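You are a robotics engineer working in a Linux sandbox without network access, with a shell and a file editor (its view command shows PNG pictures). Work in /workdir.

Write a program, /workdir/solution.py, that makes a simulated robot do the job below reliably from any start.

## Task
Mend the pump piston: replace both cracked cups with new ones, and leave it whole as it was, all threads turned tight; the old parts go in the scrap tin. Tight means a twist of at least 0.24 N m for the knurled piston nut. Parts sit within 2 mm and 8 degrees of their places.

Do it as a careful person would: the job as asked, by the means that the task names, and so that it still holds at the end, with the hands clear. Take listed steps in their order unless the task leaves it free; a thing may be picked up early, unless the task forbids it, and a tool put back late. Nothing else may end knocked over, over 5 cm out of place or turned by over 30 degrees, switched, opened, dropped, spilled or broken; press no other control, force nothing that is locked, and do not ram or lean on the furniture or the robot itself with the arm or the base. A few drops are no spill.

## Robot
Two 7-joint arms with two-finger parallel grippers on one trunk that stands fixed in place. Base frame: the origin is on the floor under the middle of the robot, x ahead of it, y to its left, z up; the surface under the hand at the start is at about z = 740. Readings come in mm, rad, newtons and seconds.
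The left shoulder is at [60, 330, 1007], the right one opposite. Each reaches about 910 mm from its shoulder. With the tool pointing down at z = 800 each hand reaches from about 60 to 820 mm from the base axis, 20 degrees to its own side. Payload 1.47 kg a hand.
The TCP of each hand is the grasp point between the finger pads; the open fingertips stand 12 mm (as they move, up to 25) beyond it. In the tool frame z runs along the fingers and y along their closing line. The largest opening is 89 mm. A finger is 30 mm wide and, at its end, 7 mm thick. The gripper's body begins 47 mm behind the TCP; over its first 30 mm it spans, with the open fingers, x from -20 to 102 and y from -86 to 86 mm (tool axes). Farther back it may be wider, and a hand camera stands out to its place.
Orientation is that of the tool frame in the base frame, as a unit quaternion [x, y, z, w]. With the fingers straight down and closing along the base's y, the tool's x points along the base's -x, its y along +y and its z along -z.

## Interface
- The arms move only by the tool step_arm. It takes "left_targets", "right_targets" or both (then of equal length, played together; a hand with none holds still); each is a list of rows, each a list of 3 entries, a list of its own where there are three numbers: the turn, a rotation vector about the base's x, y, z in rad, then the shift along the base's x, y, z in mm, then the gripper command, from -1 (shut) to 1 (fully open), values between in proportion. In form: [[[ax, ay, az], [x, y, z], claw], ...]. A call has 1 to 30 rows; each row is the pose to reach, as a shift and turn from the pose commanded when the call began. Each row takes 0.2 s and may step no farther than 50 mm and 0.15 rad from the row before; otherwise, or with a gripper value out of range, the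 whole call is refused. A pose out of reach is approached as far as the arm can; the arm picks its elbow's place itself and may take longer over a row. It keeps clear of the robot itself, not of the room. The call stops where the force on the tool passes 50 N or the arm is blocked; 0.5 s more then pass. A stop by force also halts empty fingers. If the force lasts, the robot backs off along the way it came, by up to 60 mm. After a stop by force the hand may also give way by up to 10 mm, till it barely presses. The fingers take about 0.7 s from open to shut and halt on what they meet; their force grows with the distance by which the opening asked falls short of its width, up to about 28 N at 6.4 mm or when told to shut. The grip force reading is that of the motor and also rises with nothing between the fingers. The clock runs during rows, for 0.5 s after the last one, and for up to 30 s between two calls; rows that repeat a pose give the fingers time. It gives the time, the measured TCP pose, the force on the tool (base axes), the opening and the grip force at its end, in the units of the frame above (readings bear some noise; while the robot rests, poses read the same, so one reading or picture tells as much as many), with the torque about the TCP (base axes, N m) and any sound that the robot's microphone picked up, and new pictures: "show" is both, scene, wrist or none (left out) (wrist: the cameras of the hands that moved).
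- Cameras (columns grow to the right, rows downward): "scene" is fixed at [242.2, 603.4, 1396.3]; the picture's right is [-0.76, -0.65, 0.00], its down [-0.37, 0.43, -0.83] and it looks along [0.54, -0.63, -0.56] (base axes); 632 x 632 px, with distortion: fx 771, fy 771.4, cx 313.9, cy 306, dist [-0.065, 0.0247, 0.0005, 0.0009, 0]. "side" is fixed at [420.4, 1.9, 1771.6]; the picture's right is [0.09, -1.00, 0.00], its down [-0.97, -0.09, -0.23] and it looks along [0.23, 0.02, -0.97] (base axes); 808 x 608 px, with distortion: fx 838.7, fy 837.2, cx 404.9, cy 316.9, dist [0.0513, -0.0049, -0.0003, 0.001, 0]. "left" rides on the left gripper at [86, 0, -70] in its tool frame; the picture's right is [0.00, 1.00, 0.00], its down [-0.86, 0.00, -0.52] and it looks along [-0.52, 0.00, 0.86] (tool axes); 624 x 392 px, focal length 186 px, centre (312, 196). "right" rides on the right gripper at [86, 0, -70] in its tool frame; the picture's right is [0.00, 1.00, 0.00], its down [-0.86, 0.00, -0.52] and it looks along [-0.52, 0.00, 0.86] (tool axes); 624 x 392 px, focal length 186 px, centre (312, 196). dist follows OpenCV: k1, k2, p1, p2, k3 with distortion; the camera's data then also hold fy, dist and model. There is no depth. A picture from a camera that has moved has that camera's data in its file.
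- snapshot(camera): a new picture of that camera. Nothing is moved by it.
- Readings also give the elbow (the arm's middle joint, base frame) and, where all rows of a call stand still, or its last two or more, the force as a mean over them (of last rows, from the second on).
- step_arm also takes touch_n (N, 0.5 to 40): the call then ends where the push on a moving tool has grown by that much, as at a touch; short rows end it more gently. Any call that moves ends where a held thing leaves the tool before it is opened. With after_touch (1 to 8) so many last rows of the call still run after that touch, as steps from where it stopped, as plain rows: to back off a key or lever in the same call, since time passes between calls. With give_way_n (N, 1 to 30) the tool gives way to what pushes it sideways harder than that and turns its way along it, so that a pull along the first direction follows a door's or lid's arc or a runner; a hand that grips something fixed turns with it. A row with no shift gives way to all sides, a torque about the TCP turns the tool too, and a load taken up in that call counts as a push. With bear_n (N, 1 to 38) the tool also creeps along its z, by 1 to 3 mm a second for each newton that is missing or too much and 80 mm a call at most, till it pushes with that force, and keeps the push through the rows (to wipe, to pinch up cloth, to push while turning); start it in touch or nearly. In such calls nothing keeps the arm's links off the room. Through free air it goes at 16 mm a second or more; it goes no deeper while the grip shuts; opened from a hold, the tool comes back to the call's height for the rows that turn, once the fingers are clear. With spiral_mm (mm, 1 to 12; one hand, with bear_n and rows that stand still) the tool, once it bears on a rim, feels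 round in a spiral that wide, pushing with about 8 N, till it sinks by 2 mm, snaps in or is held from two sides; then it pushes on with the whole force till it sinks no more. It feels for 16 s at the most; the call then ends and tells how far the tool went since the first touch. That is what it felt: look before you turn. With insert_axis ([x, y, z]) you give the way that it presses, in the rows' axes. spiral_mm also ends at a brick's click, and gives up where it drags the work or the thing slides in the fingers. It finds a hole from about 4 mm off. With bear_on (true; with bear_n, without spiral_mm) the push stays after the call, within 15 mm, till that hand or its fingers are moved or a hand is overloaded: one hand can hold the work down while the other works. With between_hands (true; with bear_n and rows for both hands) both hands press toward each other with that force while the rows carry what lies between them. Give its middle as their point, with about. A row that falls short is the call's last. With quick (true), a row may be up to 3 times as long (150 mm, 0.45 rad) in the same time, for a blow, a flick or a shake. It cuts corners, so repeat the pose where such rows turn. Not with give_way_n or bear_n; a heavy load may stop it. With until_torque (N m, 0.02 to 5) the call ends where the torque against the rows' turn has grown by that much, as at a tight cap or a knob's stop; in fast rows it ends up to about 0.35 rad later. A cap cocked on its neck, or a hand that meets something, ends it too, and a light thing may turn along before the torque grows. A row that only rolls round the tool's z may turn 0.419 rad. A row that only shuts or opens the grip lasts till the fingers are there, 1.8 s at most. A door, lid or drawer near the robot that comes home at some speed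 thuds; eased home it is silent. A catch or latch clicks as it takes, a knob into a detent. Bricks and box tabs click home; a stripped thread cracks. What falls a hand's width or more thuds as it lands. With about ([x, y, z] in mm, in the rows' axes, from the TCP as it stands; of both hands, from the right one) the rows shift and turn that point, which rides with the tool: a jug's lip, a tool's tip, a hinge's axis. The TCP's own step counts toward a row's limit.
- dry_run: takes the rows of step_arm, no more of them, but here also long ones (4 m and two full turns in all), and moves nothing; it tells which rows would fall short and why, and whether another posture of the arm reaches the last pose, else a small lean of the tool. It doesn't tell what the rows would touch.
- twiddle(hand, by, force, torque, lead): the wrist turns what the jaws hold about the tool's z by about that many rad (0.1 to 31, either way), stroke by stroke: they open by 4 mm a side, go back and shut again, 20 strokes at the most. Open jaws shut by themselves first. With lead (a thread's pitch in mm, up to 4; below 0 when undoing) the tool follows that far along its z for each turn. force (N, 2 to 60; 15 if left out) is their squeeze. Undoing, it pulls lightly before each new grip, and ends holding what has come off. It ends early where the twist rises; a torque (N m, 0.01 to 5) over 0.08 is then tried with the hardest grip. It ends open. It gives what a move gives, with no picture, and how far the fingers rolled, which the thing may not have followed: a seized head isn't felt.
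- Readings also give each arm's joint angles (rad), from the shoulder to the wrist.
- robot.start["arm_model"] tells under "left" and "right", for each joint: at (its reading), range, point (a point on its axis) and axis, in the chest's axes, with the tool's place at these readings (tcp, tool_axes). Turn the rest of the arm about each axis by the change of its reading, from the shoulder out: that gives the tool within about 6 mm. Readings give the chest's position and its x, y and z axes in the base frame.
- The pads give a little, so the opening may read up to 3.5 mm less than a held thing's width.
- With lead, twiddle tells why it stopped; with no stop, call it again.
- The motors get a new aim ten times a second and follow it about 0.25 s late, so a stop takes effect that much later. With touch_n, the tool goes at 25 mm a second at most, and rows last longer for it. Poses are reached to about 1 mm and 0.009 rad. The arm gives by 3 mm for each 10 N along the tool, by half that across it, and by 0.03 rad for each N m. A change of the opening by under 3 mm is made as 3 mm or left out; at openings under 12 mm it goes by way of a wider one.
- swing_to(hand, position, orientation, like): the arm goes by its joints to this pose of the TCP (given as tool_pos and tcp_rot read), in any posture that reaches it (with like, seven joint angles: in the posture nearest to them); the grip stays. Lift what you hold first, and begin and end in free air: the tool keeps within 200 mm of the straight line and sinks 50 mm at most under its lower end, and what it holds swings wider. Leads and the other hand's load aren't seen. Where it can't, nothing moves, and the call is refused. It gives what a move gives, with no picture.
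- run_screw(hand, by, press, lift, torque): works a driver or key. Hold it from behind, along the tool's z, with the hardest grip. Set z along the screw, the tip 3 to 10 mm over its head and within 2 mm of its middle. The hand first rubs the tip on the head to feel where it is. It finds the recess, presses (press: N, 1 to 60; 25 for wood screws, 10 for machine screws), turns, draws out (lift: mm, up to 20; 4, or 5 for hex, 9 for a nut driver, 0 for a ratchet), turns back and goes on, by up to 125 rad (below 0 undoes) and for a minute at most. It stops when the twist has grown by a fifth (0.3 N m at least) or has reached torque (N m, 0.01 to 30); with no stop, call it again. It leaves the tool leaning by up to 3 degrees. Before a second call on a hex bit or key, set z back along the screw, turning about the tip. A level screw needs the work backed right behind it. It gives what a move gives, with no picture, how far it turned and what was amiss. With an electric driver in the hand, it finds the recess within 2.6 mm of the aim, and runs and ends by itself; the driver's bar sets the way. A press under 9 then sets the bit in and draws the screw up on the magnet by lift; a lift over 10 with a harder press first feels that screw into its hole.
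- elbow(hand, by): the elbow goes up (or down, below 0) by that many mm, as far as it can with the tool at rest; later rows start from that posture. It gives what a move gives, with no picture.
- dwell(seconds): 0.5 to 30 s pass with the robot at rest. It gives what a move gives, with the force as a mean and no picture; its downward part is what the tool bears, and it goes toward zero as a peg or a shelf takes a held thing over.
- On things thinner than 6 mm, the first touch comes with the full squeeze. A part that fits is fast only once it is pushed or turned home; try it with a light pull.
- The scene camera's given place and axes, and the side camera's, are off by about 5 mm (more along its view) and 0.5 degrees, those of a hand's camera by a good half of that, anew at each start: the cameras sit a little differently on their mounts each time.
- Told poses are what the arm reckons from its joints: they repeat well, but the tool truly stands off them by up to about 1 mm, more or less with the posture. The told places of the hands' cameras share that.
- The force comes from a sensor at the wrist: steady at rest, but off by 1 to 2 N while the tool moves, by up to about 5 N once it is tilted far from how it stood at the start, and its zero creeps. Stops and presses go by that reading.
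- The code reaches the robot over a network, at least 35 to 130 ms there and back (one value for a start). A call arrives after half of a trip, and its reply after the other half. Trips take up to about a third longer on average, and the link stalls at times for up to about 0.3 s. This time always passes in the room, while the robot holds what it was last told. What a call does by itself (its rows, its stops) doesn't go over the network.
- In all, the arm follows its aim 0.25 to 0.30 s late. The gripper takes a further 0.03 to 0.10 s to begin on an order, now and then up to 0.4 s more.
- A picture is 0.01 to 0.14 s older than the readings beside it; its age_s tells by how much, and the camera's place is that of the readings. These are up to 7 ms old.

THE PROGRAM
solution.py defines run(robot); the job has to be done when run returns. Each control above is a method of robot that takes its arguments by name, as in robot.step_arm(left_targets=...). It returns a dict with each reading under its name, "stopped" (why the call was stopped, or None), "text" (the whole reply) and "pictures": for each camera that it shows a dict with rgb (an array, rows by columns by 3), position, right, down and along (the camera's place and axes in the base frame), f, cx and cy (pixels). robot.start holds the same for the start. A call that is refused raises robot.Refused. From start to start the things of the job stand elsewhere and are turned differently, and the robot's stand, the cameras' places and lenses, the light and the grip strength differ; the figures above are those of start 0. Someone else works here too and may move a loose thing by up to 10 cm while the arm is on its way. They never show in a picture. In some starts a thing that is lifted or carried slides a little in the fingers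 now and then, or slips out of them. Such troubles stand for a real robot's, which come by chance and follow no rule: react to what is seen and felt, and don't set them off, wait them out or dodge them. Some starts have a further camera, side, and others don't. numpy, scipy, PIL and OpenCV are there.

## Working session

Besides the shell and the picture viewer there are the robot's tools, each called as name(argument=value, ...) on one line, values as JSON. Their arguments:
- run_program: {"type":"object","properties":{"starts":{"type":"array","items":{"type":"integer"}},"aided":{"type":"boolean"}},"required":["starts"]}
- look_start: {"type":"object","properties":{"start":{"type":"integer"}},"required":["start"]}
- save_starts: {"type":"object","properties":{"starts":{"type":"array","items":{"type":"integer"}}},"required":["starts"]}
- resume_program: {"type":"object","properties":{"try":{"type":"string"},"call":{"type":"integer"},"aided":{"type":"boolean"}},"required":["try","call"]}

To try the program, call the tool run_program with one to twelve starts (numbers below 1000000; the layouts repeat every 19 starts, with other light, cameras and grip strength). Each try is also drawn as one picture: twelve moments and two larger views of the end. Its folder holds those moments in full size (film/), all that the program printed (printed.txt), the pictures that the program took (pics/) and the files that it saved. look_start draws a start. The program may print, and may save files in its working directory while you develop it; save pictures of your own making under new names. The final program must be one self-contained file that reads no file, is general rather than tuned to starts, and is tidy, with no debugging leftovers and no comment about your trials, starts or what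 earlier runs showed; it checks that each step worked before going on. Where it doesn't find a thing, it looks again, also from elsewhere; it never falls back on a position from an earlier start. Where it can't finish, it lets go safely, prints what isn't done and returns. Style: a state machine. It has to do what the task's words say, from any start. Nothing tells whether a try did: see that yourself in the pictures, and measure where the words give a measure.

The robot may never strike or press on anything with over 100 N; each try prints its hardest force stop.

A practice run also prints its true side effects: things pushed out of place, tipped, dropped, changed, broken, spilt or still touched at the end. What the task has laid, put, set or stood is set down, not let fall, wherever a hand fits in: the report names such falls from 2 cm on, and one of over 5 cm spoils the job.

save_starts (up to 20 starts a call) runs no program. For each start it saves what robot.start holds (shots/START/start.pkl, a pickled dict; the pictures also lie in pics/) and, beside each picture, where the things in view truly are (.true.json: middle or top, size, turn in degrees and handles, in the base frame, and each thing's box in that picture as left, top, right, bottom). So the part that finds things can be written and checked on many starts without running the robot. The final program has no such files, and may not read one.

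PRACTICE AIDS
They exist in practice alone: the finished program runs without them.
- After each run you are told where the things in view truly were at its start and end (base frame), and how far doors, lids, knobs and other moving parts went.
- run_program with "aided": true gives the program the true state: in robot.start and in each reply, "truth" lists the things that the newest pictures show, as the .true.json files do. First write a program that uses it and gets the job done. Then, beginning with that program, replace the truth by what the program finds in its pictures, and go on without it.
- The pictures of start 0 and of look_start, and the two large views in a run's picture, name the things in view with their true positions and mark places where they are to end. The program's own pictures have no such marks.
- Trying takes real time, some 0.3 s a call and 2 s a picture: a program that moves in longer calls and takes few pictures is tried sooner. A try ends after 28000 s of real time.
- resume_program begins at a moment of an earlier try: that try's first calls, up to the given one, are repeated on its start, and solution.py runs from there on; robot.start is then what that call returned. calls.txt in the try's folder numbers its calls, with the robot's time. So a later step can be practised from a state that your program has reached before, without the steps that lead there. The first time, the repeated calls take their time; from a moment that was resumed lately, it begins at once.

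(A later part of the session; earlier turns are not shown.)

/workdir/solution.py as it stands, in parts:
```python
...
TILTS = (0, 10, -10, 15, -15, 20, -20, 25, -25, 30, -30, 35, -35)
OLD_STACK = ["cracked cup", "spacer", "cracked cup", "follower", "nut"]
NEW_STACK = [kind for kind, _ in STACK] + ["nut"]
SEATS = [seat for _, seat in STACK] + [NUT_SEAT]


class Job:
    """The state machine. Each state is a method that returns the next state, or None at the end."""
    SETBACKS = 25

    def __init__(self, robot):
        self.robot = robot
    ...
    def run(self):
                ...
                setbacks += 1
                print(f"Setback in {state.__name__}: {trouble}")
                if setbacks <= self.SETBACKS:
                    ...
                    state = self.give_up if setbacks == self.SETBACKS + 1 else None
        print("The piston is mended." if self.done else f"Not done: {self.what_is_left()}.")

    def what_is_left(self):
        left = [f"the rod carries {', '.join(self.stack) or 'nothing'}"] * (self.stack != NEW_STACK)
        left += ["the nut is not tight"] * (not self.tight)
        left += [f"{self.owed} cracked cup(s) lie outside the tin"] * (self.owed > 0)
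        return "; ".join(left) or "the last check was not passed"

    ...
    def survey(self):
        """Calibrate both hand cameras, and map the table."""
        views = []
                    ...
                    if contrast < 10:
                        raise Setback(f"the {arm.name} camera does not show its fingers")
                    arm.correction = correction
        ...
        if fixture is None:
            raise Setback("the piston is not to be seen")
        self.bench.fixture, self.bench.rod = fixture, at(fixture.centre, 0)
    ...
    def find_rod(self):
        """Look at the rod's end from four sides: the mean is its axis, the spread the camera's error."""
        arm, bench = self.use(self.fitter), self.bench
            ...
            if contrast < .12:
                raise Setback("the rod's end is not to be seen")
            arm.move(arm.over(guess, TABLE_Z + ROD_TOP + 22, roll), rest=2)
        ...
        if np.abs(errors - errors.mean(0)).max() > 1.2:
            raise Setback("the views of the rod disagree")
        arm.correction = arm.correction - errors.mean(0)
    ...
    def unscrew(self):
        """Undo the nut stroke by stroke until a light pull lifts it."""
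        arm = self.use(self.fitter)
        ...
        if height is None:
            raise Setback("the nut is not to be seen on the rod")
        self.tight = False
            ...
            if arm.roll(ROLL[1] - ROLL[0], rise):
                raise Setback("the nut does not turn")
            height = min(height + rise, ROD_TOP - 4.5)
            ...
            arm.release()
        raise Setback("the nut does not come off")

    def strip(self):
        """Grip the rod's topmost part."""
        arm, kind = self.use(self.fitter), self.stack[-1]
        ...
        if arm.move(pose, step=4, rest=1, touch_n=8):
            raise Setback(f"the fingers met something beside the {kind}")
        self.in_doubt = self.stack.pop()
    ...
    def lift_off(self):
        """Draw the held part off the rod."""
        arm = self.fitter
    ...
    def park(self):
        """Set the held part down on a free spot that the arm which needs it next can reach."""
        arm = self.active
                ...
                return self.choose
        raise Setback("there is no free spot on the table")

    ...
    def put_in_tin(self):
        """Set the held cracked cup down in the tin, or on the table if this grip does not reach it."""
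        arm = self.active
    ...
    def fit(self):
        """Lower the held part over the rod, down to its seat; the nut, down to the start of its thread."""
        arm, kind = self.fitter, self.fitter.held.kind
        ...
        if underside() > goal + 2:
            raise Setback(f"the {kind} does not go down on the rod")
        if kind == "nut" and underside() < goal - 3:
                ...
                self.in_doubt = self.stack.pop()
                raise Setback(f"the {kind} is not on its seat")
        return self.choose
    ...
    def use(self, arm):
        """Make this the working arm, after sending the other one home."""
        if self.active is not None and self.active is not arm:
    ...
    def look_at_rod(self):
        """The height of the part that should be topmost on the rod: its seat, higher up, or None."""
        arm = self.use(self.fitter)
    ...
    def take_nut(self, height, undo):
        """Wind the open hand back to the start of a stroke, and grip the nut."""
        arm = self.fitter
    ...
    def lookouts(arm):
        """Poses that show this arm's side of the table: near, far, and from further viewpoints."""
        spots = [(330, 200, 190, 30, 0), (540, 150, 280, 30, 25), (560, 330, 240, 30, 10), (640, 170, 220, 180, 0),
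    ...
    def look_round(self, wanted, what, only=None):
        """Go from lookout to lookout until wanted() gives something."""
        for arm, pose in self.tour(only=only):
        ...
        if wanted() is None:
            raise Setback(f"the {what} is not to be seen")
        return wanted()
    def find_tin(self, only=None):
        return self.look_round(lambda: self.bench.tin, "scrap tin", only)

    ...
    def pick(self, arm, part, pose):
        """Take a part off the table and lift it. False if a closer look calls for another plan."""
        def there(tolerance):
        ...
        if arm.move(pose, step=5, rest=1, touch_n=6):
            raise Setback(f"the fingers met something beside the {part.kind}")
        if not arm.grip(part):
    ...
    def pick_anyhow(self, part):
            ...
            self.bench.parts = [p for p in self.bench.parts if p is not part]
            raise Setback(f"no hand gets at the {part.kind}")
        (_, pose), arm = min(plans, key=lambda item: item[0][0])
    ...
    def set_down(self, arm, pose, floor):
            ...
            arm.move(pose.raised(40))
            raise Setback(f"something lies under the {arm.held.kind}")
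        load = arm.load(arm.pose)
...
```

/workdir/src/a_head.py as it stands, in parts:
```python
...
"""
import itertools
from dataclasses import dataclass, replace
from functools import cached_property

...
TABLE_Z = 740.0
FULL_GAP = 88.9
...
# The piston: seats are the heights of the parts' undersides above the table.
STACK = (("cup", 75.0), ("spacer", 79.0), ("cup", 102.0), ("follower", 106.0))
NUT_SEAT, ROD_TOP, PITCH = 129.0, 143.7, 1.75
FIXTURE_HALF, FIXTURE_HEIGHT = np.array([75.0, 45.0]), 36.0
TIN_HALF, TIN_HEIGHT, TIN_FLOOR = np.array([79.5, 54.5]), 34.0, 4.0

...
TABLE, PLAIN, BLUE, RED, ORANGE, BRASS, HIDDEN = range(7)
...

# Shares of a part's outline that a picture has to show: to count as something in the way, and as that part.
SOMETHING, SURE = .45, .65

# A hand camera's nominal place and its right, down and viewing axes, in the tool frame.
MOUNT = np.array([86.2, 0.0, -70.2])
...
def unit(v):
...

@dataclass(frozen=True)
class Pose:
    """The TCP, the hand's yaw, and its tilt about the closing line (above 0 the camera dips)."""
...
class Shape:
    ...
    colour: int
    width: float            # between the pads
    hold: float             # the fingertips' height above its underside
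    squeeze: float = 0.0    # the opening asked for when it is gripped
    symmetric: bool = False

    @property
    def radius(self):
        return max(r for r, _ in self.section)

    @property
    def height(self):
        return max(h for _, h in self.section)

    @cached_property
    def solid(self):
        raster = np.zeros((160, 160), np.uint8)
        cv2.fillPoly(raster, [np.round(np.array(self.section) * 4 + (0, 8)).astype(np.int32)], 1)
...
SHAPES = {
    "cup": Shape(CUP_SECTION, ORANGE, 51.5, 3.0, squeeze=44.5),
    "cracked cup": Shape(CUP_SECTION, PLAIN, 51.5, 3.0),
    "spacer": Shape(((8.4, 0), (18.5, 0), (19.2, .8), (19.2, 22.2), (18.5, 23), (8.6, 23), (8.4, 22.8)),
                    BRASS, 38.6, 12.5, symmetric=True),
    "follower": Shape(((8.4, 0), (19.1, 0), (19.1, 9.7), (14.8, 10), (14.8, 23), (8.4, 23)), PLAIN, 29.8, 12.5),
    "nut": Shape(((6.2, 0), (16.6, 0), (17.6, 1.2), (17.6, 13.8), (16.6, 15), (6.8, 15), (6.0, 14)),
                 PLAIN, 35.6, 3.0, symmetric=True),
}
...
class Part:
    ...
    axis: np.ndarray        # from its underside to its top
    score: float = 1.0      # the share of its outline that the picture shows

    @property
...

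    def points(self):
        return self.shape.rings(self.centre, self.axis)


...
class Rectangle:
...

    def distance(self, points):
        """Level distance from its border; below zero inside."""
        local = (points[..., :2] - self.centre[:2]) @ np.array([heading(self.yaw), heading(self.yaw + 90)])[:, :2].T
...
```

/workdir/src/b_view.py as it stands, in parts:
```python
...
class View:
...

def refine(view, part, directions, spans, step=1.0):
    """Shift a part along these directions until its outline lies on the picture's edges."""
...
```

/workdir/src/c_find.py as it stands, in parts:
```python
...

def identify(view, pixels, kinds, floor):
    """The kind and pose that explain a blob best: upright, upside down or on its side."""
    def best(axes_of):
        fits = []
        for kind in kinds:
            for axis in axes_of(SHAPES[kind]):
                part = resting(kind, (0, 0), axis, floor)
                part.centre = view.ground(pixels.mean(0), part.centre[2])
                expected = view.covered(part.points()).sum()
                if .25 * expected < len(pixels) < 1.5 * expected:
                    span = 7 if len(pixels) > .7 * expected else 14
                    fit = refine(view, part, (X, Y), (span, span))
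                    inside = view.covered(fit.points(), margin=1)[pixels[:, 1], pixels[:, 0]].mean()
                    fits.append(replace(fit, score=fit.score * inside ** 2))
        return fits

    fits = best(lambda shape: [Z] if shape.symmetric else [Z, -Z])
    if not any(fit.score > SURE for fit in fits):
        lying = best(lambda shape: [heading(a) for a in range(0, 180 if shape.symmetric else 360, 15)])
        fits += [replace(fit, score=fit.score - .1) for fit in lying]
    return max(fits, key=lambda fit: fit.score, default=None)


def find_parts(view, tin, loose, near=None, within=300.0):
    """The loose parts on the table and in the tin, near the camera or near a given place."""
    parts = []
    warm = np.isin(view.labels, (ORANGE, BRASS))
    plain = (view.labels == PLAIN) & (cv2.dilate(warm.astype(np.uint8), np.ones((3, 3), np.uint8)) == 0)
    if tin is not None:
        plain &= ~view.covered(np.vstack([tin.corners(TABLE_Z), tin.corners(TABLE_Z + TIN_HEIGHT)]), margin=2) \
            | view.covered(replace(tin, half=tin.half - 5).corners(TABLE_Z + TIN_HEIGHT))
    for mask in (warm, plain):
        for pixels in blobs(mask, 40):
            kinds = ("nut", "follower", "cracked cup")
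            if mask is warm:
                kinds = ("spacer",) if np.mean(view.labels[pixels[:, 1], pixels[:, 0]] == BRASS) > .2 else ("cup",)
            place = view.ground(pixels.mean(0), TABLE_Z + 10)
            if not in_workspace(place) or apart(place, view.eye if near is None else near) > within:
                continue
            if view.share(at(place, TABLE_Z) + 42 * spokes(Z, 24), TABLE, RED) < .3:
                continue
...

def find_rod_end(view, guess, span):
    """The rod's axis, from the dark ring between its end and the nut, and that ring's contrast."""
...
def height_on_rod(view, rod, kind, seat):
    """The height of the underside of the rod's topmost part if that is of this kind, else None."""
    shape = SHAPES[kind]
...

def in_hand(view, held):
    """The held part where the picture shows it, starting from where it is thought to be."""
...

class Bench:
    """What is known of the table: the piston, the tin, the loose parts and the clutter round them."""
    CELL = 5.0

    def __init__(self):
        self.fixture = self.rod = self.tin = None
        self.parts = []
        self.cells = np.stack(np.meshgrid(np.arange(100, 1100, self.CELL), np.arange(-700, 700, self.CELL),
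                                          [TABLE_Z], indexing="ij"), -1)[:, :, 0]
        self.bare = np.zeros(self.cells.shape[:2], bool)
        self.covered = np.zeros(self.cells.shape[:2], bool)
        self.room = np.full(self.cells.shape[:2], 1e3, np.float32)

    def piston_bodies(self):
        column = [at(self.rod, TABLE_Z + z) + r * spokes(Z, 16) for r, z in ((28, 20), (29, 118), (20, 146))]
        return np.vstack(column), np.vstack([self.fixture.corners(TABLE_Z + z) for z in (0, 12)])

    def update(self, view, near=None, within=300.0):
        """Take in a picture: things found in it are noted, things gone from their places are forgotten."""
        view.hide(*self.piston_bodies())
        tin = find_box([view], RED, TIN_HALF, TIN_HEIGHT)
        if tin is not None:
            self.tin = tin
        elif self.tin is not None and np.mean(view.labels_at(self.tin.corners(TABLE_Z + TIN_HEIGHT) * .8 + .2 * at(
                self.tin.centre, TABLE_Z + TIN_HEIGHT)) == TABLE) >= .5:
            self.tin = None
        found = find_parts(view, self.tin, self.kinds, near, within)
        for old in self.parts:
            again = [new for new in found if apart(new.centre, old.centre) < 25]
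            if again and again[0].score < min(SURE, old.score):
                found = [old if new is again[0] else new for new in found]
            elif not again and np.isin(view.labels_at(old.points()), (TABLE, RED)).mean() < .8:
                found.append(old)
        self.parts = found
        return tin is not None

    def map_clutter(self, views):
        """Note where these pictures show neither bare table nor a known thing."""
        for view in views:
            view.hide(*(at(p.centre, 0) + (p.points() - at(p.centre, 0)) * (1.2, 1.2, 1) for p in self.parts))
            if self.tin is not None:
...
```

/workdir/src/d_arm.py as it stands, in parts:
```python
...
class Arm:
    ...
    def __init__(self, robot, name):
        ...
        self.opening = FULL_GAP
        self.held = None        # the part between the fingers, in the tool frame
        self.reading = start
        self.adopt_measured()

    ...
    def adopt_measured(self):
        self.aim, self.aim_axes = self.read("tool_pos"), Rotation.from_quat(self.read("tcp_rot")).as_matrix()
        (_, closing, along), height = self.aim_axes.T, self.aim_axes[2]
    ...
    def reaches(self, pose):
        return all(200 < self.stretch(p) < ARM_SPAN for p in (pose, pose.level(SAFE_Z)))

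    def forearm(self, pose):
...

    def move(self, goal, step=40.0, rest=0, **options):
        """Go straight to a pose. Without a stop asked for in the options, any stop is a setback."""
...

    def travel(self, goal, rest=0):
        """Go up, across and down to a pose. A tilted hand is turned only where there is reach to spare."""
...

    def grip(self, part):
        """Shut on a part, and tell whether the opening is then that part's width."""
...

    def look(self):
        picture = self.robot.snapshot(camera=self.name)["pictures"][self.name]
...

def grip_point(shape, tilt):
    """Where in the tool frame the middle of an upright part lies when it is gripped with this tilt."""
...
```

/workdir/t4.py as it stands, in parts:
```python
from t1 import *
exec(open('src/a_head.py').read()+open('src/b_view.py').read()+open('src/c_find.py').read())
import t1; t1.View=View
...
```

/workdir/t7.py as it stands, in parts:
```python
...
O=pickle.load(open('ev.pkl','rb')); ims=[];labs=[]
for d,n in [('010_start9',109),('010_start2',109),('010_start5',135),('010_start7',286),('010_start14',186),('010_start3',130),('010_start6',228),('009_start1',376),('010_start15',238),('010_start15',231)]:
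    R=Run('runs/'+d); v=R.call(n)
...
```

```bash
cd /workdir && grep -n -A32 "== fit" runs/010_start5/log.txt | tail -75 | cut -c1-210 | grep -v BENCH
```

```text
352-  PICK follower [461.1, -59.8, 751.5] 0.92 TRUE piston follower [460.0, -60.0, 751.0] tilt 0 z [740.0, 763.0]
353- 248 t=395.1 r step n8 d=[-0.2, -0.8, -34.0] w=0.00 p=[460.7, -59.8, 777.3] F=[-0.2, 0.5, -0.1] Tz=-0.02 g=46.1/0.0 j7=-2.77 el=1261 {'touch_n': 6}  
354- 249 t=396.4 r step n1 d=[0.0, 0.0, 0.0] w=0.00 p=[460.5, -60.0, 777.2] F=[0.0, 0.8, -0.4] Tz=-0.02 g=28.5/27.3 j7=-2.77 el=1261   
355- 250 look right
356-  HOLD follower exp [460.6, -59.9, 751.5] d_tool [-0.37, -0.0, 0.22] lean 0 score 0.94 TRUE piston follower [460.0, -60.0, 752.0] tilt 0 z [740.0, 763.0]
358- 251 t=397.8 r step n2 d=[0.0, 0.0, 30.0] w=0.00 p=[460.3, -59.9, 807.2] F=[0.0, 0.3, -1.7] Tz=-0.03 g=28.5/27.5 j7=-2.74 el=1272   
359:== fit ['cup', 'spacer', 'cup'] owed 0 doubt None
360- 252 t=399.2 r step n4 d=[0.0, 0.0, 128.9] w=0.00 p=[460.3, -60.2, 935.8] F=[-0.2, 0.3, -1.7] Tz=-0.02 g=28.5/28.0 j7=-2.64 el=1295   
361- 253 t=400.9 r step n5 d=[138.7, -49.4, 0.0] w=0.38 p=[599.2, -109.4, 935.6] F=[-0.4, 0.4, -1.4] Tz=-0.02 g=28.5/27.7 j7=-2.60 el=1251   
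362- 254 look right
363-  HOLD follower exp [599.5, -109.2, 910.5] d_tool [-1.22, 0.0, 1.26] lean 0 score 0.82 TRUE piston follower [599.0, -109.0, 910.0] tilt 0 z [899.0, 922.0]
365- 255 t=402.4 r step n2 d=[0.0, 0.0, -10.2] w=0.00 p=[599.4, -109.0, 926.1] F=[-0.1, 0.6, -1.3] Tz=-0.02 g=28.5/27.2 j7=-2.60 el=1249   
366- 256 t=406.3 r step n16 d=[0.0, 0.0, -46.7] w=0.00 p=[599.8, -109.3, 882.8] F=[-0.1, 0.7, 0.0] Tz=-0.01 g=28.5/28.2 j7=-2.62 el=1241 {'touch_n': 4} stopped in row 16 (right hand): the force on the tool chan
367- 257 t=407.4 r step n1 d=[0.0, 0.0, 0.0] w=0.00 p=[599.8, -109.4, 882.7] F=[-0.1, 0.5, -0.1] Tz=-0.01 g=44.0/0.0 j7=-2.62 el=1241   
368- 258 t=408.3 r step n1 d=[0.0, 0.0, 36.9] w=0.00 p=[599.8, -109.2, 919.6] F=[-0.4, 0.4, -0.5] Tz=0.0 g=44.0/0.0 j7=-2.60 el=1249   
369- 259 t=409.3 r step n2 d=[0.1, 0.2, 0.0] w=0.01 p=[599.5, -109.4, 920.2] F=[-0.4, 0.4, -0.1] Tz=-0.01 g=44.0/0.0 j7=-2.59 el=1249   
370- 260 t=410.4 r step n1 d=[0.0, 0.0, 0.0] w=0.00 p=[599.7, -109.3, 920.0] F=[-0.4, 0.1, -0.2] Tz=0.0 g=65.9/0.1 j7=-2.59 el=1249   
371- 261 look right
372-  ROD follower 106.0 (np.float64(106.4), np.float64(0.8919812918767716)) TRUE piston follower [600.0, -109.0, 857.0] tilt 0 z [846.0, 869.0]
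374-== fetch ['cup', 'spacer', 'cup', 'follower'] owed 0 doubt None
375- 262 t=411.7 r step n1 d=[0.0, 0.0, 16.3] w=0.00 p=[599.5, -109.4, 935.9] F=[0.0, 0.2, -0.2] Tz=0.0 g=65.9/0.1 j7=-2.58 el=1252   
376- 263 t=413.4 r step n5 d=[-112.8, -56.5, 0.0] w=0.15 p=[486.6, -165.4, 935.8] F=[0.2, 0.4, 0.0] Tz=-0.01 g=65.9/0.0 j7=-2.61 el=1300   
377- 264 t=414.4 r step n1 d=[0.0, 0.0, 0.0] w=0.00 p=[486.8, -165.2, 936.3] F=[-0.1, 1.0, -0.3] Tz=0.0 g=51.2/0.0 j7=-2.61 el=1300   
378- 265 look right
380- 266 t=416.6 r step n6 d=[0.3, -0.2, -134.8] w=0.00 p=[487.0, -166.0, 801.4] F=[-0.1, 0.5, 0.0] Tz=0.0 g=51.2/0.1 j7=-2.75 el=1278   
381- 267 look right
383-  PICK nut [486.5, -166.3, 747.5] 0.85 TRUE knurled piston nut [486.0, -167.0, 747.0] tilt 0 z [740.0, 755.0]
384- 268 t=419.1 r step n8 d=[-0.8, -0.5, -34.0] w=0.00 p=[486.0, -165.8, 767.1] F=[0.0, 0.5, -0.1] Tz=-0.01 g=51.2/0.2 j7=-2.80 el=1267 {'touch_n': 6}  
385- 269 t=420.2 r step n1 d=[0.0, 0.0, 0.0] w=0.00 p=[485.9, -165.9, 767.0] F=[-0.2, 0.8, -0.3] Tz=-0.02 g=35.5/28.4 j7=-2.80 el=1267   
386- 270 look right
387-  HOLD nut exp [486.4, -165.9, 747.2] d_tool [1.48, -0.0, -2.67] lean 0 score 0.68 TRUE knurled piston nut [486.0, -166.0, 748.0] tilt 0 z [740.0, 755.0]
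389- 271 t=421.8 r step n2 d=[0.0, 0.0, 30.0] w=0.00 p=[486.2, -166.6, 797.2] F=[-0.3, 0.2, -0.5] Tz=-0.01 g=0.0/22.7 j7=-2.75 el=1277  stopped in row 2 (right hand): the held thing left the tool; the commanded
390-!! SETBACK the nut slipped out of the right hand
391-== recover ['cup', 'spacer', 'cup', 'follower'] owed 0 doubt None
--
414:== fit ['cup', 'spacer', 'cup', 'follower'] owed 0 doubt None
415- 287 t=441.3 r step n4 d=[0.0, 0.0, 138.8] w=0.00 p=[485.1, -172.4, 935.7] F=[-0.1, 0.3, -1.1] Tz=0.0 g=35.5/27.7 j7=-2.61 el=1301   
416- 288 t=443.0 r step n5 d=[114.6, 63.5, 0.0] w=0.14 p=[599.8, -108.7, 935.5] F=[-0.1, 0.6, -1.1] Tz=0.0 g=35.5/27.5 j7=-2.59 el=1251   
417- 289 look right
418-  HOLD nut exp [600.2, -108.3, 916.3] d_tool [0.0, -0.0, 0.07] lean 0 score 0.64 TRUE knurled piston nut [599.0, -109.0, 916.0] tilt 0 z [909.0, 924.0]
420- 290 t=444.4 r step n2 d=[0.0, 0.0, -20.1] w=0.00 p=[600.2, -109.2, 916.0] F=[0.0, 0.6, -1.3] Tz=-0.01 g=35.5/27.5 j7=-2.60 el=1248   
421- 291 t=446.9 r step n9 d=[0.0, 0.0, -13.5] w=0.00 p=[600.0, -109.6, 906.4] F=[0.0, -0.2, -0.1] Tz=-0.03 g=35.5/28.2 j7=-2.60 el=1246 {'touch_n': 4} stopped in row 9 (right hand): the force on the tool chang
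422- 292 t=448.0 r step n1 d=[0.0, 0.0, 0.0] w=0.00 p=[599.9, -109.3, 906.4] F=[-0.3, 0.4, -0.2] Tz=-0.01 g=49.3/0.0 j7=-2.60 el=1246   
423-== screw_on ['cup', 'spacer', 'cup', 'follower', 'nut'] owed 0 doubt None
424- 293 t=448.9 r step n1 d=[0.0, 0.0, 13.3] w=0.00 p=[600.2, -109.1, 920.1] F=[-0.2, 0.6, -0.4] Tz=-0.01 g=49.3/0.1 j7=-2.59 el=1249   
425- 294 t=449.9 r step n2 d=[-0.1, 0.5, 0.0] w=0.00 p=[600.3, -108.8, 919.9] F=[-0.3, 0.2, -0.5] Tz=-0.02 g=49.3/0.1 j7=-2.59 el=1249   
426- 295 t=451.4 r step n1 d=[0.0, 0.0, 0.0] w=0.00 p=[599.7, -108.5, 919.9] F=[0.1, 0.2, -0.4] Tz=0.0 g=65.9/0.1 j7=-2.58 el=1249   
427- 296 look right
428-  ROD nut 129.0 (np.float64(141.0), np.float64(0.8262688990970947)) TRUE knurled piston nut [600.0, -110.0, 887.0] tilt 0 z [879.0, 894.0]
430- 297 t=453.0 r step n3 d=[0.0, 0.0, -13.3] w=0.17 p=[600.3, -108.3, 906.5] F=[0.0, 0.3, -0.2] Tz=-0.02 g=65.9/0.0 j7=-2.75 el=1247   
431- 298 t=454.2 r step n1 d=[0.0, 0.0, 0.0] w=0.00 p=[600.3, -109.5, 907.0] F=[-0.3, -2.0, 0.1] Tz=0.01 g=35.5/27.9 j7=-2.75 el=1247   
432- 299 t=457.7 r step n14 d=[-0.0, -0.0, -1.5] w=5.24 p=[600.0, -109.1, 905.5] F=[-1.0, -2.1, 0.5] Tz=0.02 g=35.5/28.1 j7=2.11 el=1179 {'until_torque': 0.25}  
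433- 300 t=458.8 r step n1 d=[0.0, 0.0, 0.0] w=0.00 p=[600.0, -108.1, 905.2] F=[-0.2, 0.5, -0.5] Tz=-0.01 g=49.9/0.0 j7=2.11 el=1179   
434- 301 t=462.3 r step n14 d=[0.0, 0.0, 0.0] w=5.24 p=[599.9, -108.0, 905.2] F=[0.0, 0.3, -0.3] Tz=-0.02 g=49.9/0.1 j7=-2.75 el=1247   
435- 302 t=463.4 r step n2 d=[0.0, 0.0, 0.0] w=0.00 p=[600.0, -108.3, 905.1] F=[0.0, 0.0, -0.5] Tz=-0.01 g=49.9/0.1 j7=-2.74 el=1247   
436- 303 t=464.4 r step n1 d=[0.0, 0.0, 0.0] w=0.00 p=[599.7, -109.3, 904.9] F=[-0.8, -2.0, 0.3] Tz=-0.03 g=36.0/27.4 j7=-2.74 el=1247   
437- 304 t=467.9 r step n14 d=[-0.0, -0.0, -1.5] w=5.24 p=[599.6, -109.4, 903.7] F=[-1.6, -2.8, -0.5] Tz=0.02 g=36.0/28.0 j7=2.11 el=1180 {'until_torque': 0.25}  
438- 305 t=469.0 r step n1 d=[0.0, 0.0, 0.0] w=0.00 p=[600.2, -108.1, 903.7] F=[-0.3, 0.5, -0.3] Tz=-0.03 g=49.3/0.1 j7=2.11 el=1179   
439- 306 t=472.4 r step n14 d=[0.0, 0.0, 0.0] w=5.24 p=[600.2, -108.3, 904.0] F=[0.4, 0.2, -0.2] Tz=-0.01 g=49.3/0.0 j7=-2.75 el=1247   
440- 307 t=473.5 r step n2 d=[0.0, 0.0, 0.0] w=0.00 p=[600.2, -108.0, 903.7] F=[-0.3, 0.5, -0.2] Tz=-0.01 g=49.3/0.0 j7=-2.75 el=1247   
441- 308 t=474.8 r step n1 d=[0.0, 0.0, 0.0] w=0.00 p=[600.1, -109.5, 903.7] F=[-1.2, -1.8, 0.7] Tz=-0.04 g=35.5/28.0 j7=-2.74 el=1247   
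442- 309 t=478.3 r step n14 d=[-0.0, -0.0, -1.5] w=5.24 p=[599.8, -109.2, 902.2] F=[-1.3, -3.2, -0.2] Tz=0.03 g=35.5/27.9 j7=2.11 el=1180 {'until_torque': 0.25}  
443- 310 t=479.3 r step n1 d=[0.0, 0.0, 0.0] w=0.00 p=[599.8, -108.4, 902.3] F=[-0.2, 0.4, 0.0] Tz=-0.02 g=49.6/0.1 j7=2.11 el=1180   
444- 311 t=482.8 r step n14 d=[0.0, 0.0, 0.0] w=5.24 p=[600.1, -108.3, 902.1] F=[0.2, 0.5, -0.4] Tz=-0.01 g=49.6/0.0 j7=-2.75 el=1246   
445- 312 t=483.9 r step n2 d=[0.0, 0.0, 0.0] w=0.00 p=[600.1, -108.3, 901.8] F=[0.2, 0.0, -0.2] Tz=-0.01 g=49.6/0.0 j7=-2.75 el=1246   
446- 313 t=485.2 r step n1 d=[0.0, 0.0, 0.0] w=0.00 p=[600.1, -109.4, 901.9] F=[-0.8, -2.4, 0.3] Tz=-0.02 g=35.5/28.4 j7=-2.75 el=1246   
```

```bash
cd /workdir && cat > t9.py <<'E'
from tl import *
ims=[]
for d,ks in (('010_start5',(4,6,9)),('010_start7',(4,7,20)),('010_start3',(1,8,22))):
    R=Run('runs/'+d); rod=R.meta['rod']; F=Rectangle(*R.meta['fixture'],FIXTURE_HALF)
    print(d,rr(F.centre),round(F.yaw),rr(rod))
    for k in ks:
        v=R.view(k); u=np.clip(np.round(v.project(at(rod,760))).astype(int),(75,75),(549,317))
        a=bgr(v); b=PAL[v.labels].copy()
        pts=[F.corners(748),replace(F,half=np.array([41,32.])).corners(776),F.point(*(lattice((-1,1),(-1,1))*(62,31)).T,752)]
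        a=cv2.resize(a[u[1]-75:u[1]+75,u[0]-75:u[0]+75],None,fx=2,fy=2,interpolation=cv2.INTER_CUBIC)
        for P,c in zip(pts,((255,255,0),(0,0,255),(0,255,0))):
            for q in (v.project(P)-u+75.5)*2-.5: cv2.circle(a,tuple(np.round(q).astype(int)),2,c,-1)
        ims.append(np.hstack([a,cv2.resize(b[u[1]-75:u[1]+75,u[0]-75:u[0]+75],None,fx=2,fy=2,interpolation=0)]))
cv2.imwrite('o.png',np.vstack([np.hstack(ims[i:i+3]) for i in (0,3,6)]))
E
python t9.py; grep -h -E "HOLD (cup|cracked)" -B2 runs/010_start[567]/log.txt | grep -o "g=[0-9.]*/[0-9.]*" | sort | uniq -c | tr '\n' ' '
```

```text
010_start5 [599.9, -108.2] 90 [599.9, -109.1, 0.0]
010_start7 [650.5, -9.3] 90 [648.4, -8.3, 0.0]
010_start3 [650.9, 40.0] 90 [649.3, 39.9, 0.0]
      1 g=47.2/8.0       1 g=47.2/9.1       1 g=47.6/7.2       1 g=47.6/7.8       2 g=47.6/8.7       1 g=48.0/11.6       1 g=48.0/11.7       1 g=48.0/8.6       1 g=48.0/9.2       1 g=48.0/9.6       1 g=48.1/8.1       1 g=48.1/8.3       1 g=48.1/8.5       1 g=48.1/9.0       1 g=48.1/9.7       1 g=48.3/13.8       1 g=48.3/14.4       1 g=48.4/8.1       1 g=48.4/9.7       3 g=50.4/27.7       3 g=50.4/27.8       1 g=50.4/28.1       1 g=50.8/28.1       1 g=51.2/27.5       2 g=51.2/27.8       1 g=51.2/28.1 
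```

View /workdir/o.png

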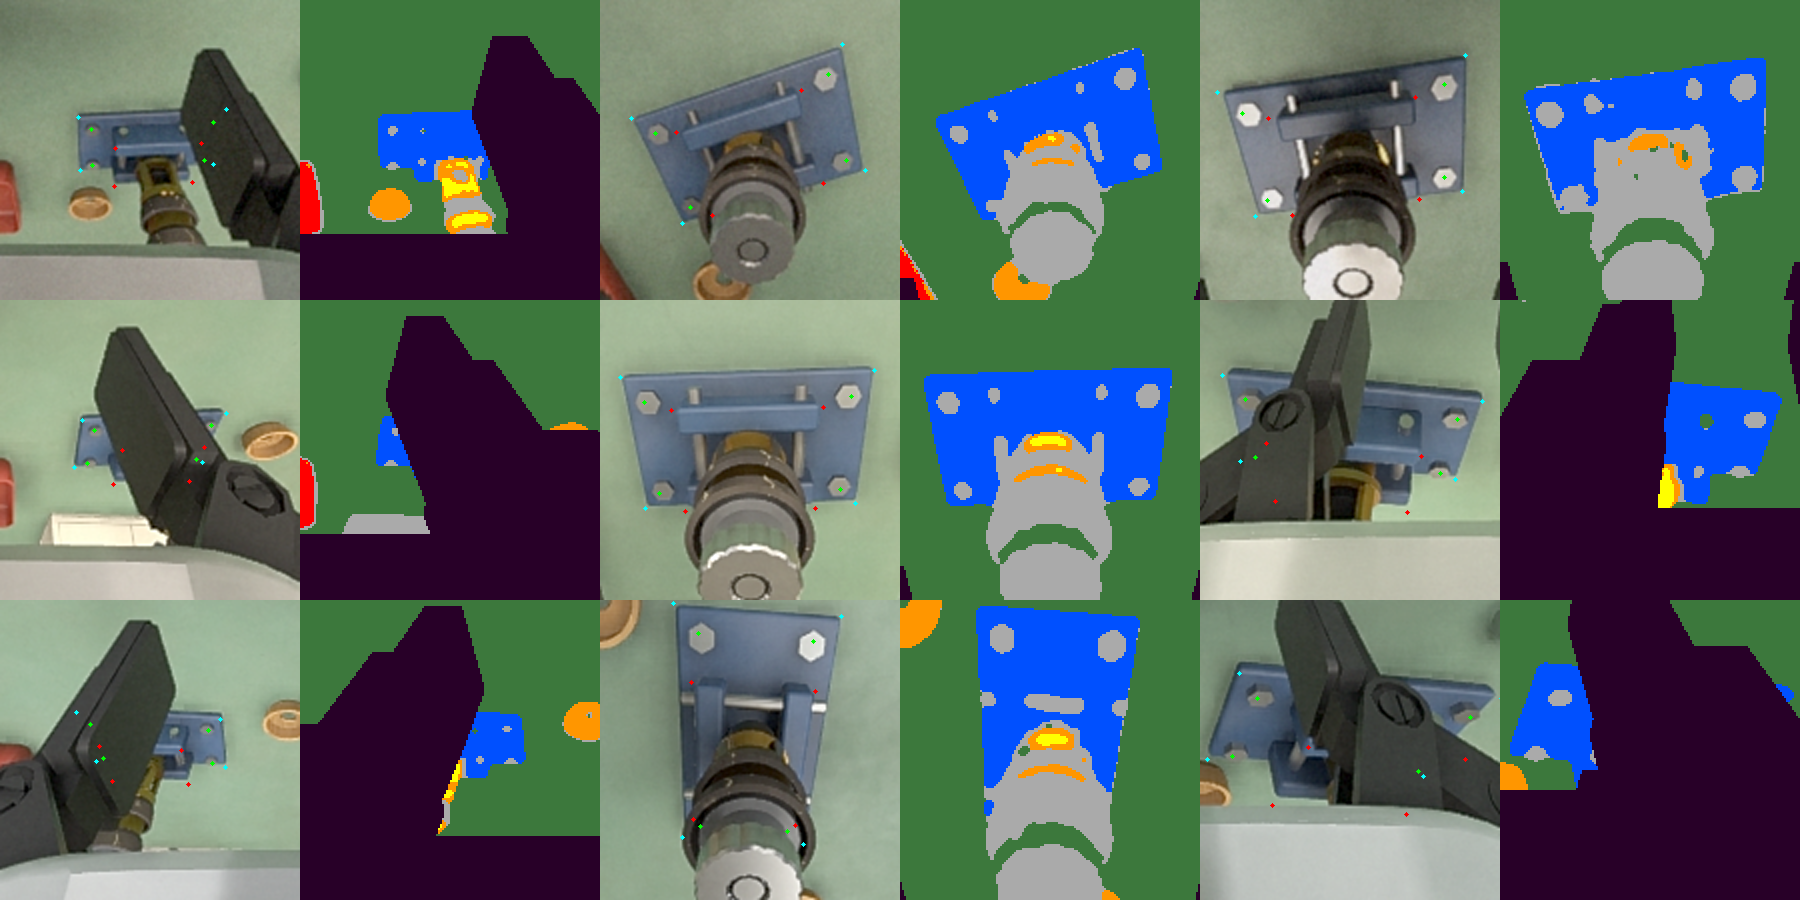

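```bash
cd /workdir && cp -r src src_010 && python - <<'E'
import re
def sub(f,a,b,n=1):
    s=open(f).read(); assert s.count(a)>=1,(f,a); open(f,'w').write(s.replace(a,b) if n==0 else s.replace(a,b,n))
A='src/a_head.py'
sub(A,'import itertools\n','import itertools\nfrom collections import Counter\n')
sub(A,'''STACK = (("cup", 75.0), ("spacer", 79.0), ("cup", 102.0), ("follower", 106.0))
NUT_SEAT, ROD_TOP, PITCH = 129.0, 143.7, 1.75
FIXTURE_HALF, FIXTURE_HEIGHT = np.array([75.0, 45.0]), 36.0
''','''OLD_STACK = ["cracked cup", "spacer", "cracked cup", "follower", "nut"]
NEW_STACK = ["cup", "spacer", "cup", "follower", "nut"]
SEATS = [75.0, 79.0, 102.0, 106.0, 129.0]
NUT_SEAT, THREAD_START, ROD_TOP, PITCH = SEATS[-1], 139.2, 143.7, 1.75

# Its fixture (a bolted plate with a clamp) and the scrap tin: half lengths and widths, and heights.
PLATE_HALF, PLATE_HEIGHT = np.array([75.0, 45.0]), 8.0
CLAMP_HALF, CLAMP_HEIGHT = np.array([41.0, 44.0]), 36.0
BOLTS_AT, BOLT_RADIUS, BOLT_HEIGHT = np.array([62.0, 31.0]), 10.0, 15.0
''')
sub(A,'''    width: float            # between the pads
    hold: float             # the fingertips' height above its underside
    squeeze: float = 0.0    # the opening asked for when it is gripped
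    symmetric: bool = False
''','''    width: float            # between the pads, when it stands upright
    girth: float            # between the pads, when it has fallen over
    hold: float             # the fingertips' height above its underside
    soft: bool = False
    symmetric: bool = False     # it looks the same upside down
''')
sub(A,'ORANGE, 51.5, 3.0, squeeze=44.5)','ORANGE, 51.5, 50.0, 3.0, soft=True)')
sub(A,'PLAIN, 51.5, 3.0)','PLAIN, 51.5, 50.0, 3.0, soft=True)')
sub(A,'BRASS, 38.6, 12.5,','BRASS, 38.6, 38.6, 12.5,')
sub(A,'(8.4, 23)), PLAIN, 29.8, 12.5)','(8.4, 23)),\n                      PLAIN, 29.5, 38.2, 12.5)')
sub(A,'PLAIN, 35.6, 3.0,','PLAIN, 35.6, 35.6, 3.0,')
sub(A,'''@dataclass
class Part:''','''@dataclass(eq=False)
class Part:''')
sub(A,'''    score: float = 1.0      # the share of its outline that the picture shows
''','''    score: float = 0.0      # how well its outline fits the picture
    trust: float = 0.0      # that, weighed by how much of it was in view and from how near
''')
sub(A,'''    def points(self):
        return self.shape.rings(self.centre, self.axis)
''','''    @property
    def upright(self):
        return self.axis[2] > .6

    @property
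    def on_its_side(self):
        return abs(self.axis[2]) <= .6

    def points(self):
        return self.shape.rings(self.centre, self.axis)
''')
sub(A,'''# Shares of a part's outline that a picture has to show: to count as something in the way, and as that part.
SOMETHING, SURE = .45, .65
''','''# Shares of a part's outline that a picture has to show: to count as something in the way, and as that part.
SOMETHING, SURE = .45, .65
TRUSTED = .5                # only a look from close by gives more
''')

B='src/b_view.py'
s=open(B).read(); i=s.index('def refine(')
open(B,'w').write(s[:i]+'''def refine(view, part, span):
    """Shift a part on its floor until its outline lies on the picture's edges."""
    for finest in (1.0, .1):
        points, tangents = part.shape.outline(part.centre, part.axis, view.eye)
        seen = view.labels_at(points) != HIDDEN
        if seen.mean() < .3:
            return replace(part, score=0.0, trust=0.0)
        points, normals = points[seen], view.normals(points[seen], tangents[seen])

        def merit(tries):
            across, along = view.edges(points + (tries @ [X, Y])[:, None], normals)
            return (np.log1p(across / .05) - np.log1p(along / .05)).mean(1)

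        shift = at(search(merit, (span, span), 1.0, finest), 0)
        part, span = replace(part, centre=part.centre + shift), 2
    across, along = view.edges(points + shift, normals)
    score = float(np.mean((across > .02) & (across > 2.5 * along)))
    near = np.linalg.norm(part.centre - view.eye) < 200
    return replace(part, score=score, trust=score * seen.mean() * (1 if near else TRUSTED))
''')

C='src/c_find.py'
s=open(C).read()
i,j=s.index('def identify('),s.index('def find_rod_end(')
s=s[:i]+'''def identify(view, pixels, kinds, floor):
    """The kind and pose that explain a blob best: upright, upside down or on its side."""
    def fits(axes_of, handicap):
        for kind in kinds:
            for axis in axes_of(SHAPES[kind]):
                part = resting(kind, (0, 0), axis, floor)
                part.centre = view.ground(pixels.mean(0), part.centre[2])
                expected = view.covered(part.points()).sum()
                if .25 * expected < len(pixels) < 1.5 * expected:
                    fit = refine(view, part, 7 if len(pixels) > .7 * expected else 14)
                    inside = view.covered(fit.points(), margin=1)[pixels[:, 1], pixels[:, 0]].mean()
                    yield replace(fit, score=fit.score * inside ** 2 - handicap)

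    found = [*fits(lambda shape: [Z], 0), *fits(lambda shape: [] if shape.symmetric else [-Z], .03)]
    if not any(fit.score > SURE for fit in found):
        found += fits(lambda shape: [heading(a) for a in range(0, 180 if shape.symmetric else 360, 15)], .1)
    return max(found, key=lambda fit: fit.score, default=None)


def find_parts(view, bench, within):
    """The loose parts within this distance of the camera."""
    parts, tin = [], bench.tin
    warm = np.isin(view.labels, (ORANGE, BRASS))
    plain = (view.labels == PLAIN) & (cv2.dilate(warm.astype(np.uint8), np.ones((3, 3), np.uint8)) == 0)
    if tin is not None:
        plain &= ~view.covered(tin.box(TIN_HEIGHT), margin=2) \\
            | view.covered(replace(tin, half=tin.half - 5).corners(TABLE_Z + TIN_HEIGHT))
    for mask in (warm, plain):
        kinds = [kind for kind in bench.loose_kinds() if (SHAPES[kind].colour == PLAIN) == (mask is plain)]
        for pixels in blobs(mask, 40):
            place = view.ground(pixels.mean(0), TABLE_Z + 10)
            if in_workspace(place) and apart(place, view.eye) < within \\
                    and view.share(at(place, TABLE_Z) + 42 * spokes(Z, 24), TABLE, RED, BLUE) > .3:
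                part = identify(view, pixels, kinds, bench.floor_at(place))
                if part is not None and part.score > SOMETHING:
                    parts.append(part)
    parts.sort(key=lambda p: -p.score)
    return [p for i, p in enumerate(parts) if all(apart(p.centre, q.centre) > 25 for q in parts[:i])]


'''+s[j:]
s=s.replace('''"""The height of the underside of the rod's topmost part if that is of this kind, else None."""''','''"""The height at which a part of this kind fits the top of the stack best, and how well it fits there."""''')
i=s.index('def in_hand(')
s=s[:i]+'''class Bench:
    """What is known of the table: the piston, the tin, the loose parts and the clutter round them."""
    CELL = 5.0

    def __init__(self):
        self.plate = self.rod = self.tin = None
        self.stack = list(OLD_STACK)    # what is on the rod, from below
        self.parts = []
        self.misses = []                # poses in which a hand failed to take a part
        self.cells = np.stack(np.meshgrid(np.arange(100, 1100, self.CELL), np.arange(-700, 700, self.CELL),
                                          [TABLE_Z], indexing="ij"), -1)[:, :, 0]
        self.bare = np.zeros(self.cells.shape[:2], bool)
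        self.covered = np.zeros(self.cells.shape[:2], bool)
        self.room = np.full(self.cells.shape[:2], 1e3, np.float32)

    @property
    def clamp(self):
        return replace(self.plate, half=CLAMP_HALF)

    @property
    def bolts(self):
        return replace(self.plate, half=BOLTS_AT).corners(TABLE_Z)

    def loose_kinds(self):
        return list((Counter(OLD_STACK) | Counter(NEW_STACK)) - Counter(self.stack))

    def in_tin(self, place):
        return self.tin is not None and self.tin.distance(place) < -10

    def floor_at(self, place):
        return TABLE_Z + TIN_FLOOR * self.in_tin(place) + PLATE_HEIGHT * (self.plate.distance(place) < 0)

    def part_at(self, place, within=28):
        return min((p for p in self.parts if apart(p.centre, place) < within),
                   key=lambda p: apart(p.centre, place), default=None)

    def forget(self, part):
        self.parts = [p for p in self.parts if p is not part]

    def piston_bodies(self):
        def turned(place, *rings):
            return np.vstack([at(place, TABLE_Z + z) + r * spokes(Z, 16) for r, z in rings])

        return [turned(self.rod, (28, 20), (29, 118), (20, 146)), self.clamp.box(CLAMP_HEIGHT)] \\
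            + [turned(bolt, (BOLT_RADIUS, PLATE_HEIGHT), (BOLT_RADIUS, BOLT_HEIGHT)) for bolt in self.bolts]

    def update(self, view, within=300.0):
        """Take in a picture: things found in it are noted, things gone from their places are forgotten."""
        view.hide(*self.piston_bodies())
        tin = find_box([view], RED, TIN_HALF, TIN_HEIGHT)
        if tin is not None:
            self.tin = tin
        elif self.tin is not None:
            inner = replace(self.tin, half=.8 * self.tin.half).corners(TABLE_Z + TIN_HEIGHT)
            if np.mean(view.labels_at(inner) == TABLE) >= .5:
                self.tin = None
        known = sorted(self.parts, key=lambda p: -p.trust)
        self.parts = [p for p in known if np.isin(view.labels_at(p.points()), (TABLE, RED, BLUE)).mean() < .8]
        for new in find_parts(view, self, within):
            twin = next((p for p in known if p.kind == new.kind), new)
            if new.shape.symmetric and twin.axis @ new.axis < -.1:
                new.axis = -new.axis
            old = self.part_at(new.centre)
            if old is None or new.trust > min(old.trust, TRUSTED + .1):
                self.forget(old)
                self.parts.append(new)

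    def map_clutter(self, views):
        """Note where these pictures show neither bare table nor a known thing."""
        for view in views:
            view.hide(*(at(p.centre, 0) + (p.points() - at(p.centre, 0)) * (1.2, 1.2, 1) for p in self.parts))
            view.hide(replace(self.plate, half=PLATE_HALF + 4).box(PLATE_HEIGHT))
            if self.tin is not None:
                view.hide(replace(self.tin, half=TIN_HALF + 8).box(TIN_HEIGHT))
            labels = view.labels_at(self.cells)
            self.bare |= labels == TABLE
            self.covered |= (labels != HIDDEN) & (labels != TABLE)
        clutter = cv2.morphologyEx((self.covered & ~self.bare).astype(np.uint8), cv2.MORPH_OPEN, np.ones((7, 7)))
        self.room = cv2.distanceTransform(1 - clutter, cv2.DIST_L2, 5) * self.CELL - self.CELL

    def room_at(self, points):
        index = np.round((points[..., :2] - self.cells[0, 0, :2]) / self.CELL).astype(int)
        index = np.clip(index, 0, np.array(self.room.shape) - 1)
        return self.room[index[..., 0], index[..., 1]]

    def clearance(self, points, but=None):
        """The least distance of these points from anything that stands on the table."""
        outlines = [(apart(points, self.rod) - 28, ROD_TOP + 1), (self.clamp.distance(points), CLAMP_HEIGHT),
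                    (self.plate.distance(points), PLATE_HEIGHT - 2)]
        outlines += [(apart(points, bolt) - BOLT_RADIUS, BOLT_HEIGHT) for bolt in self.bolts]
        if self.tin is not None:
            outlines.append((np.abs(self.tin.distance(points) + 1.5) - 1.5, TIN_HEIGHT))
        outlines += [(apart(points, p.centre) - p.shape.radius, p.points()[:, 2].max() - TABLE_Z)
                     for p in self.parts if p is not but]
        least = self.room_at(points).min()
        for beside, height in outlines:
            above = points[:, 2] - TABLE_Z - height
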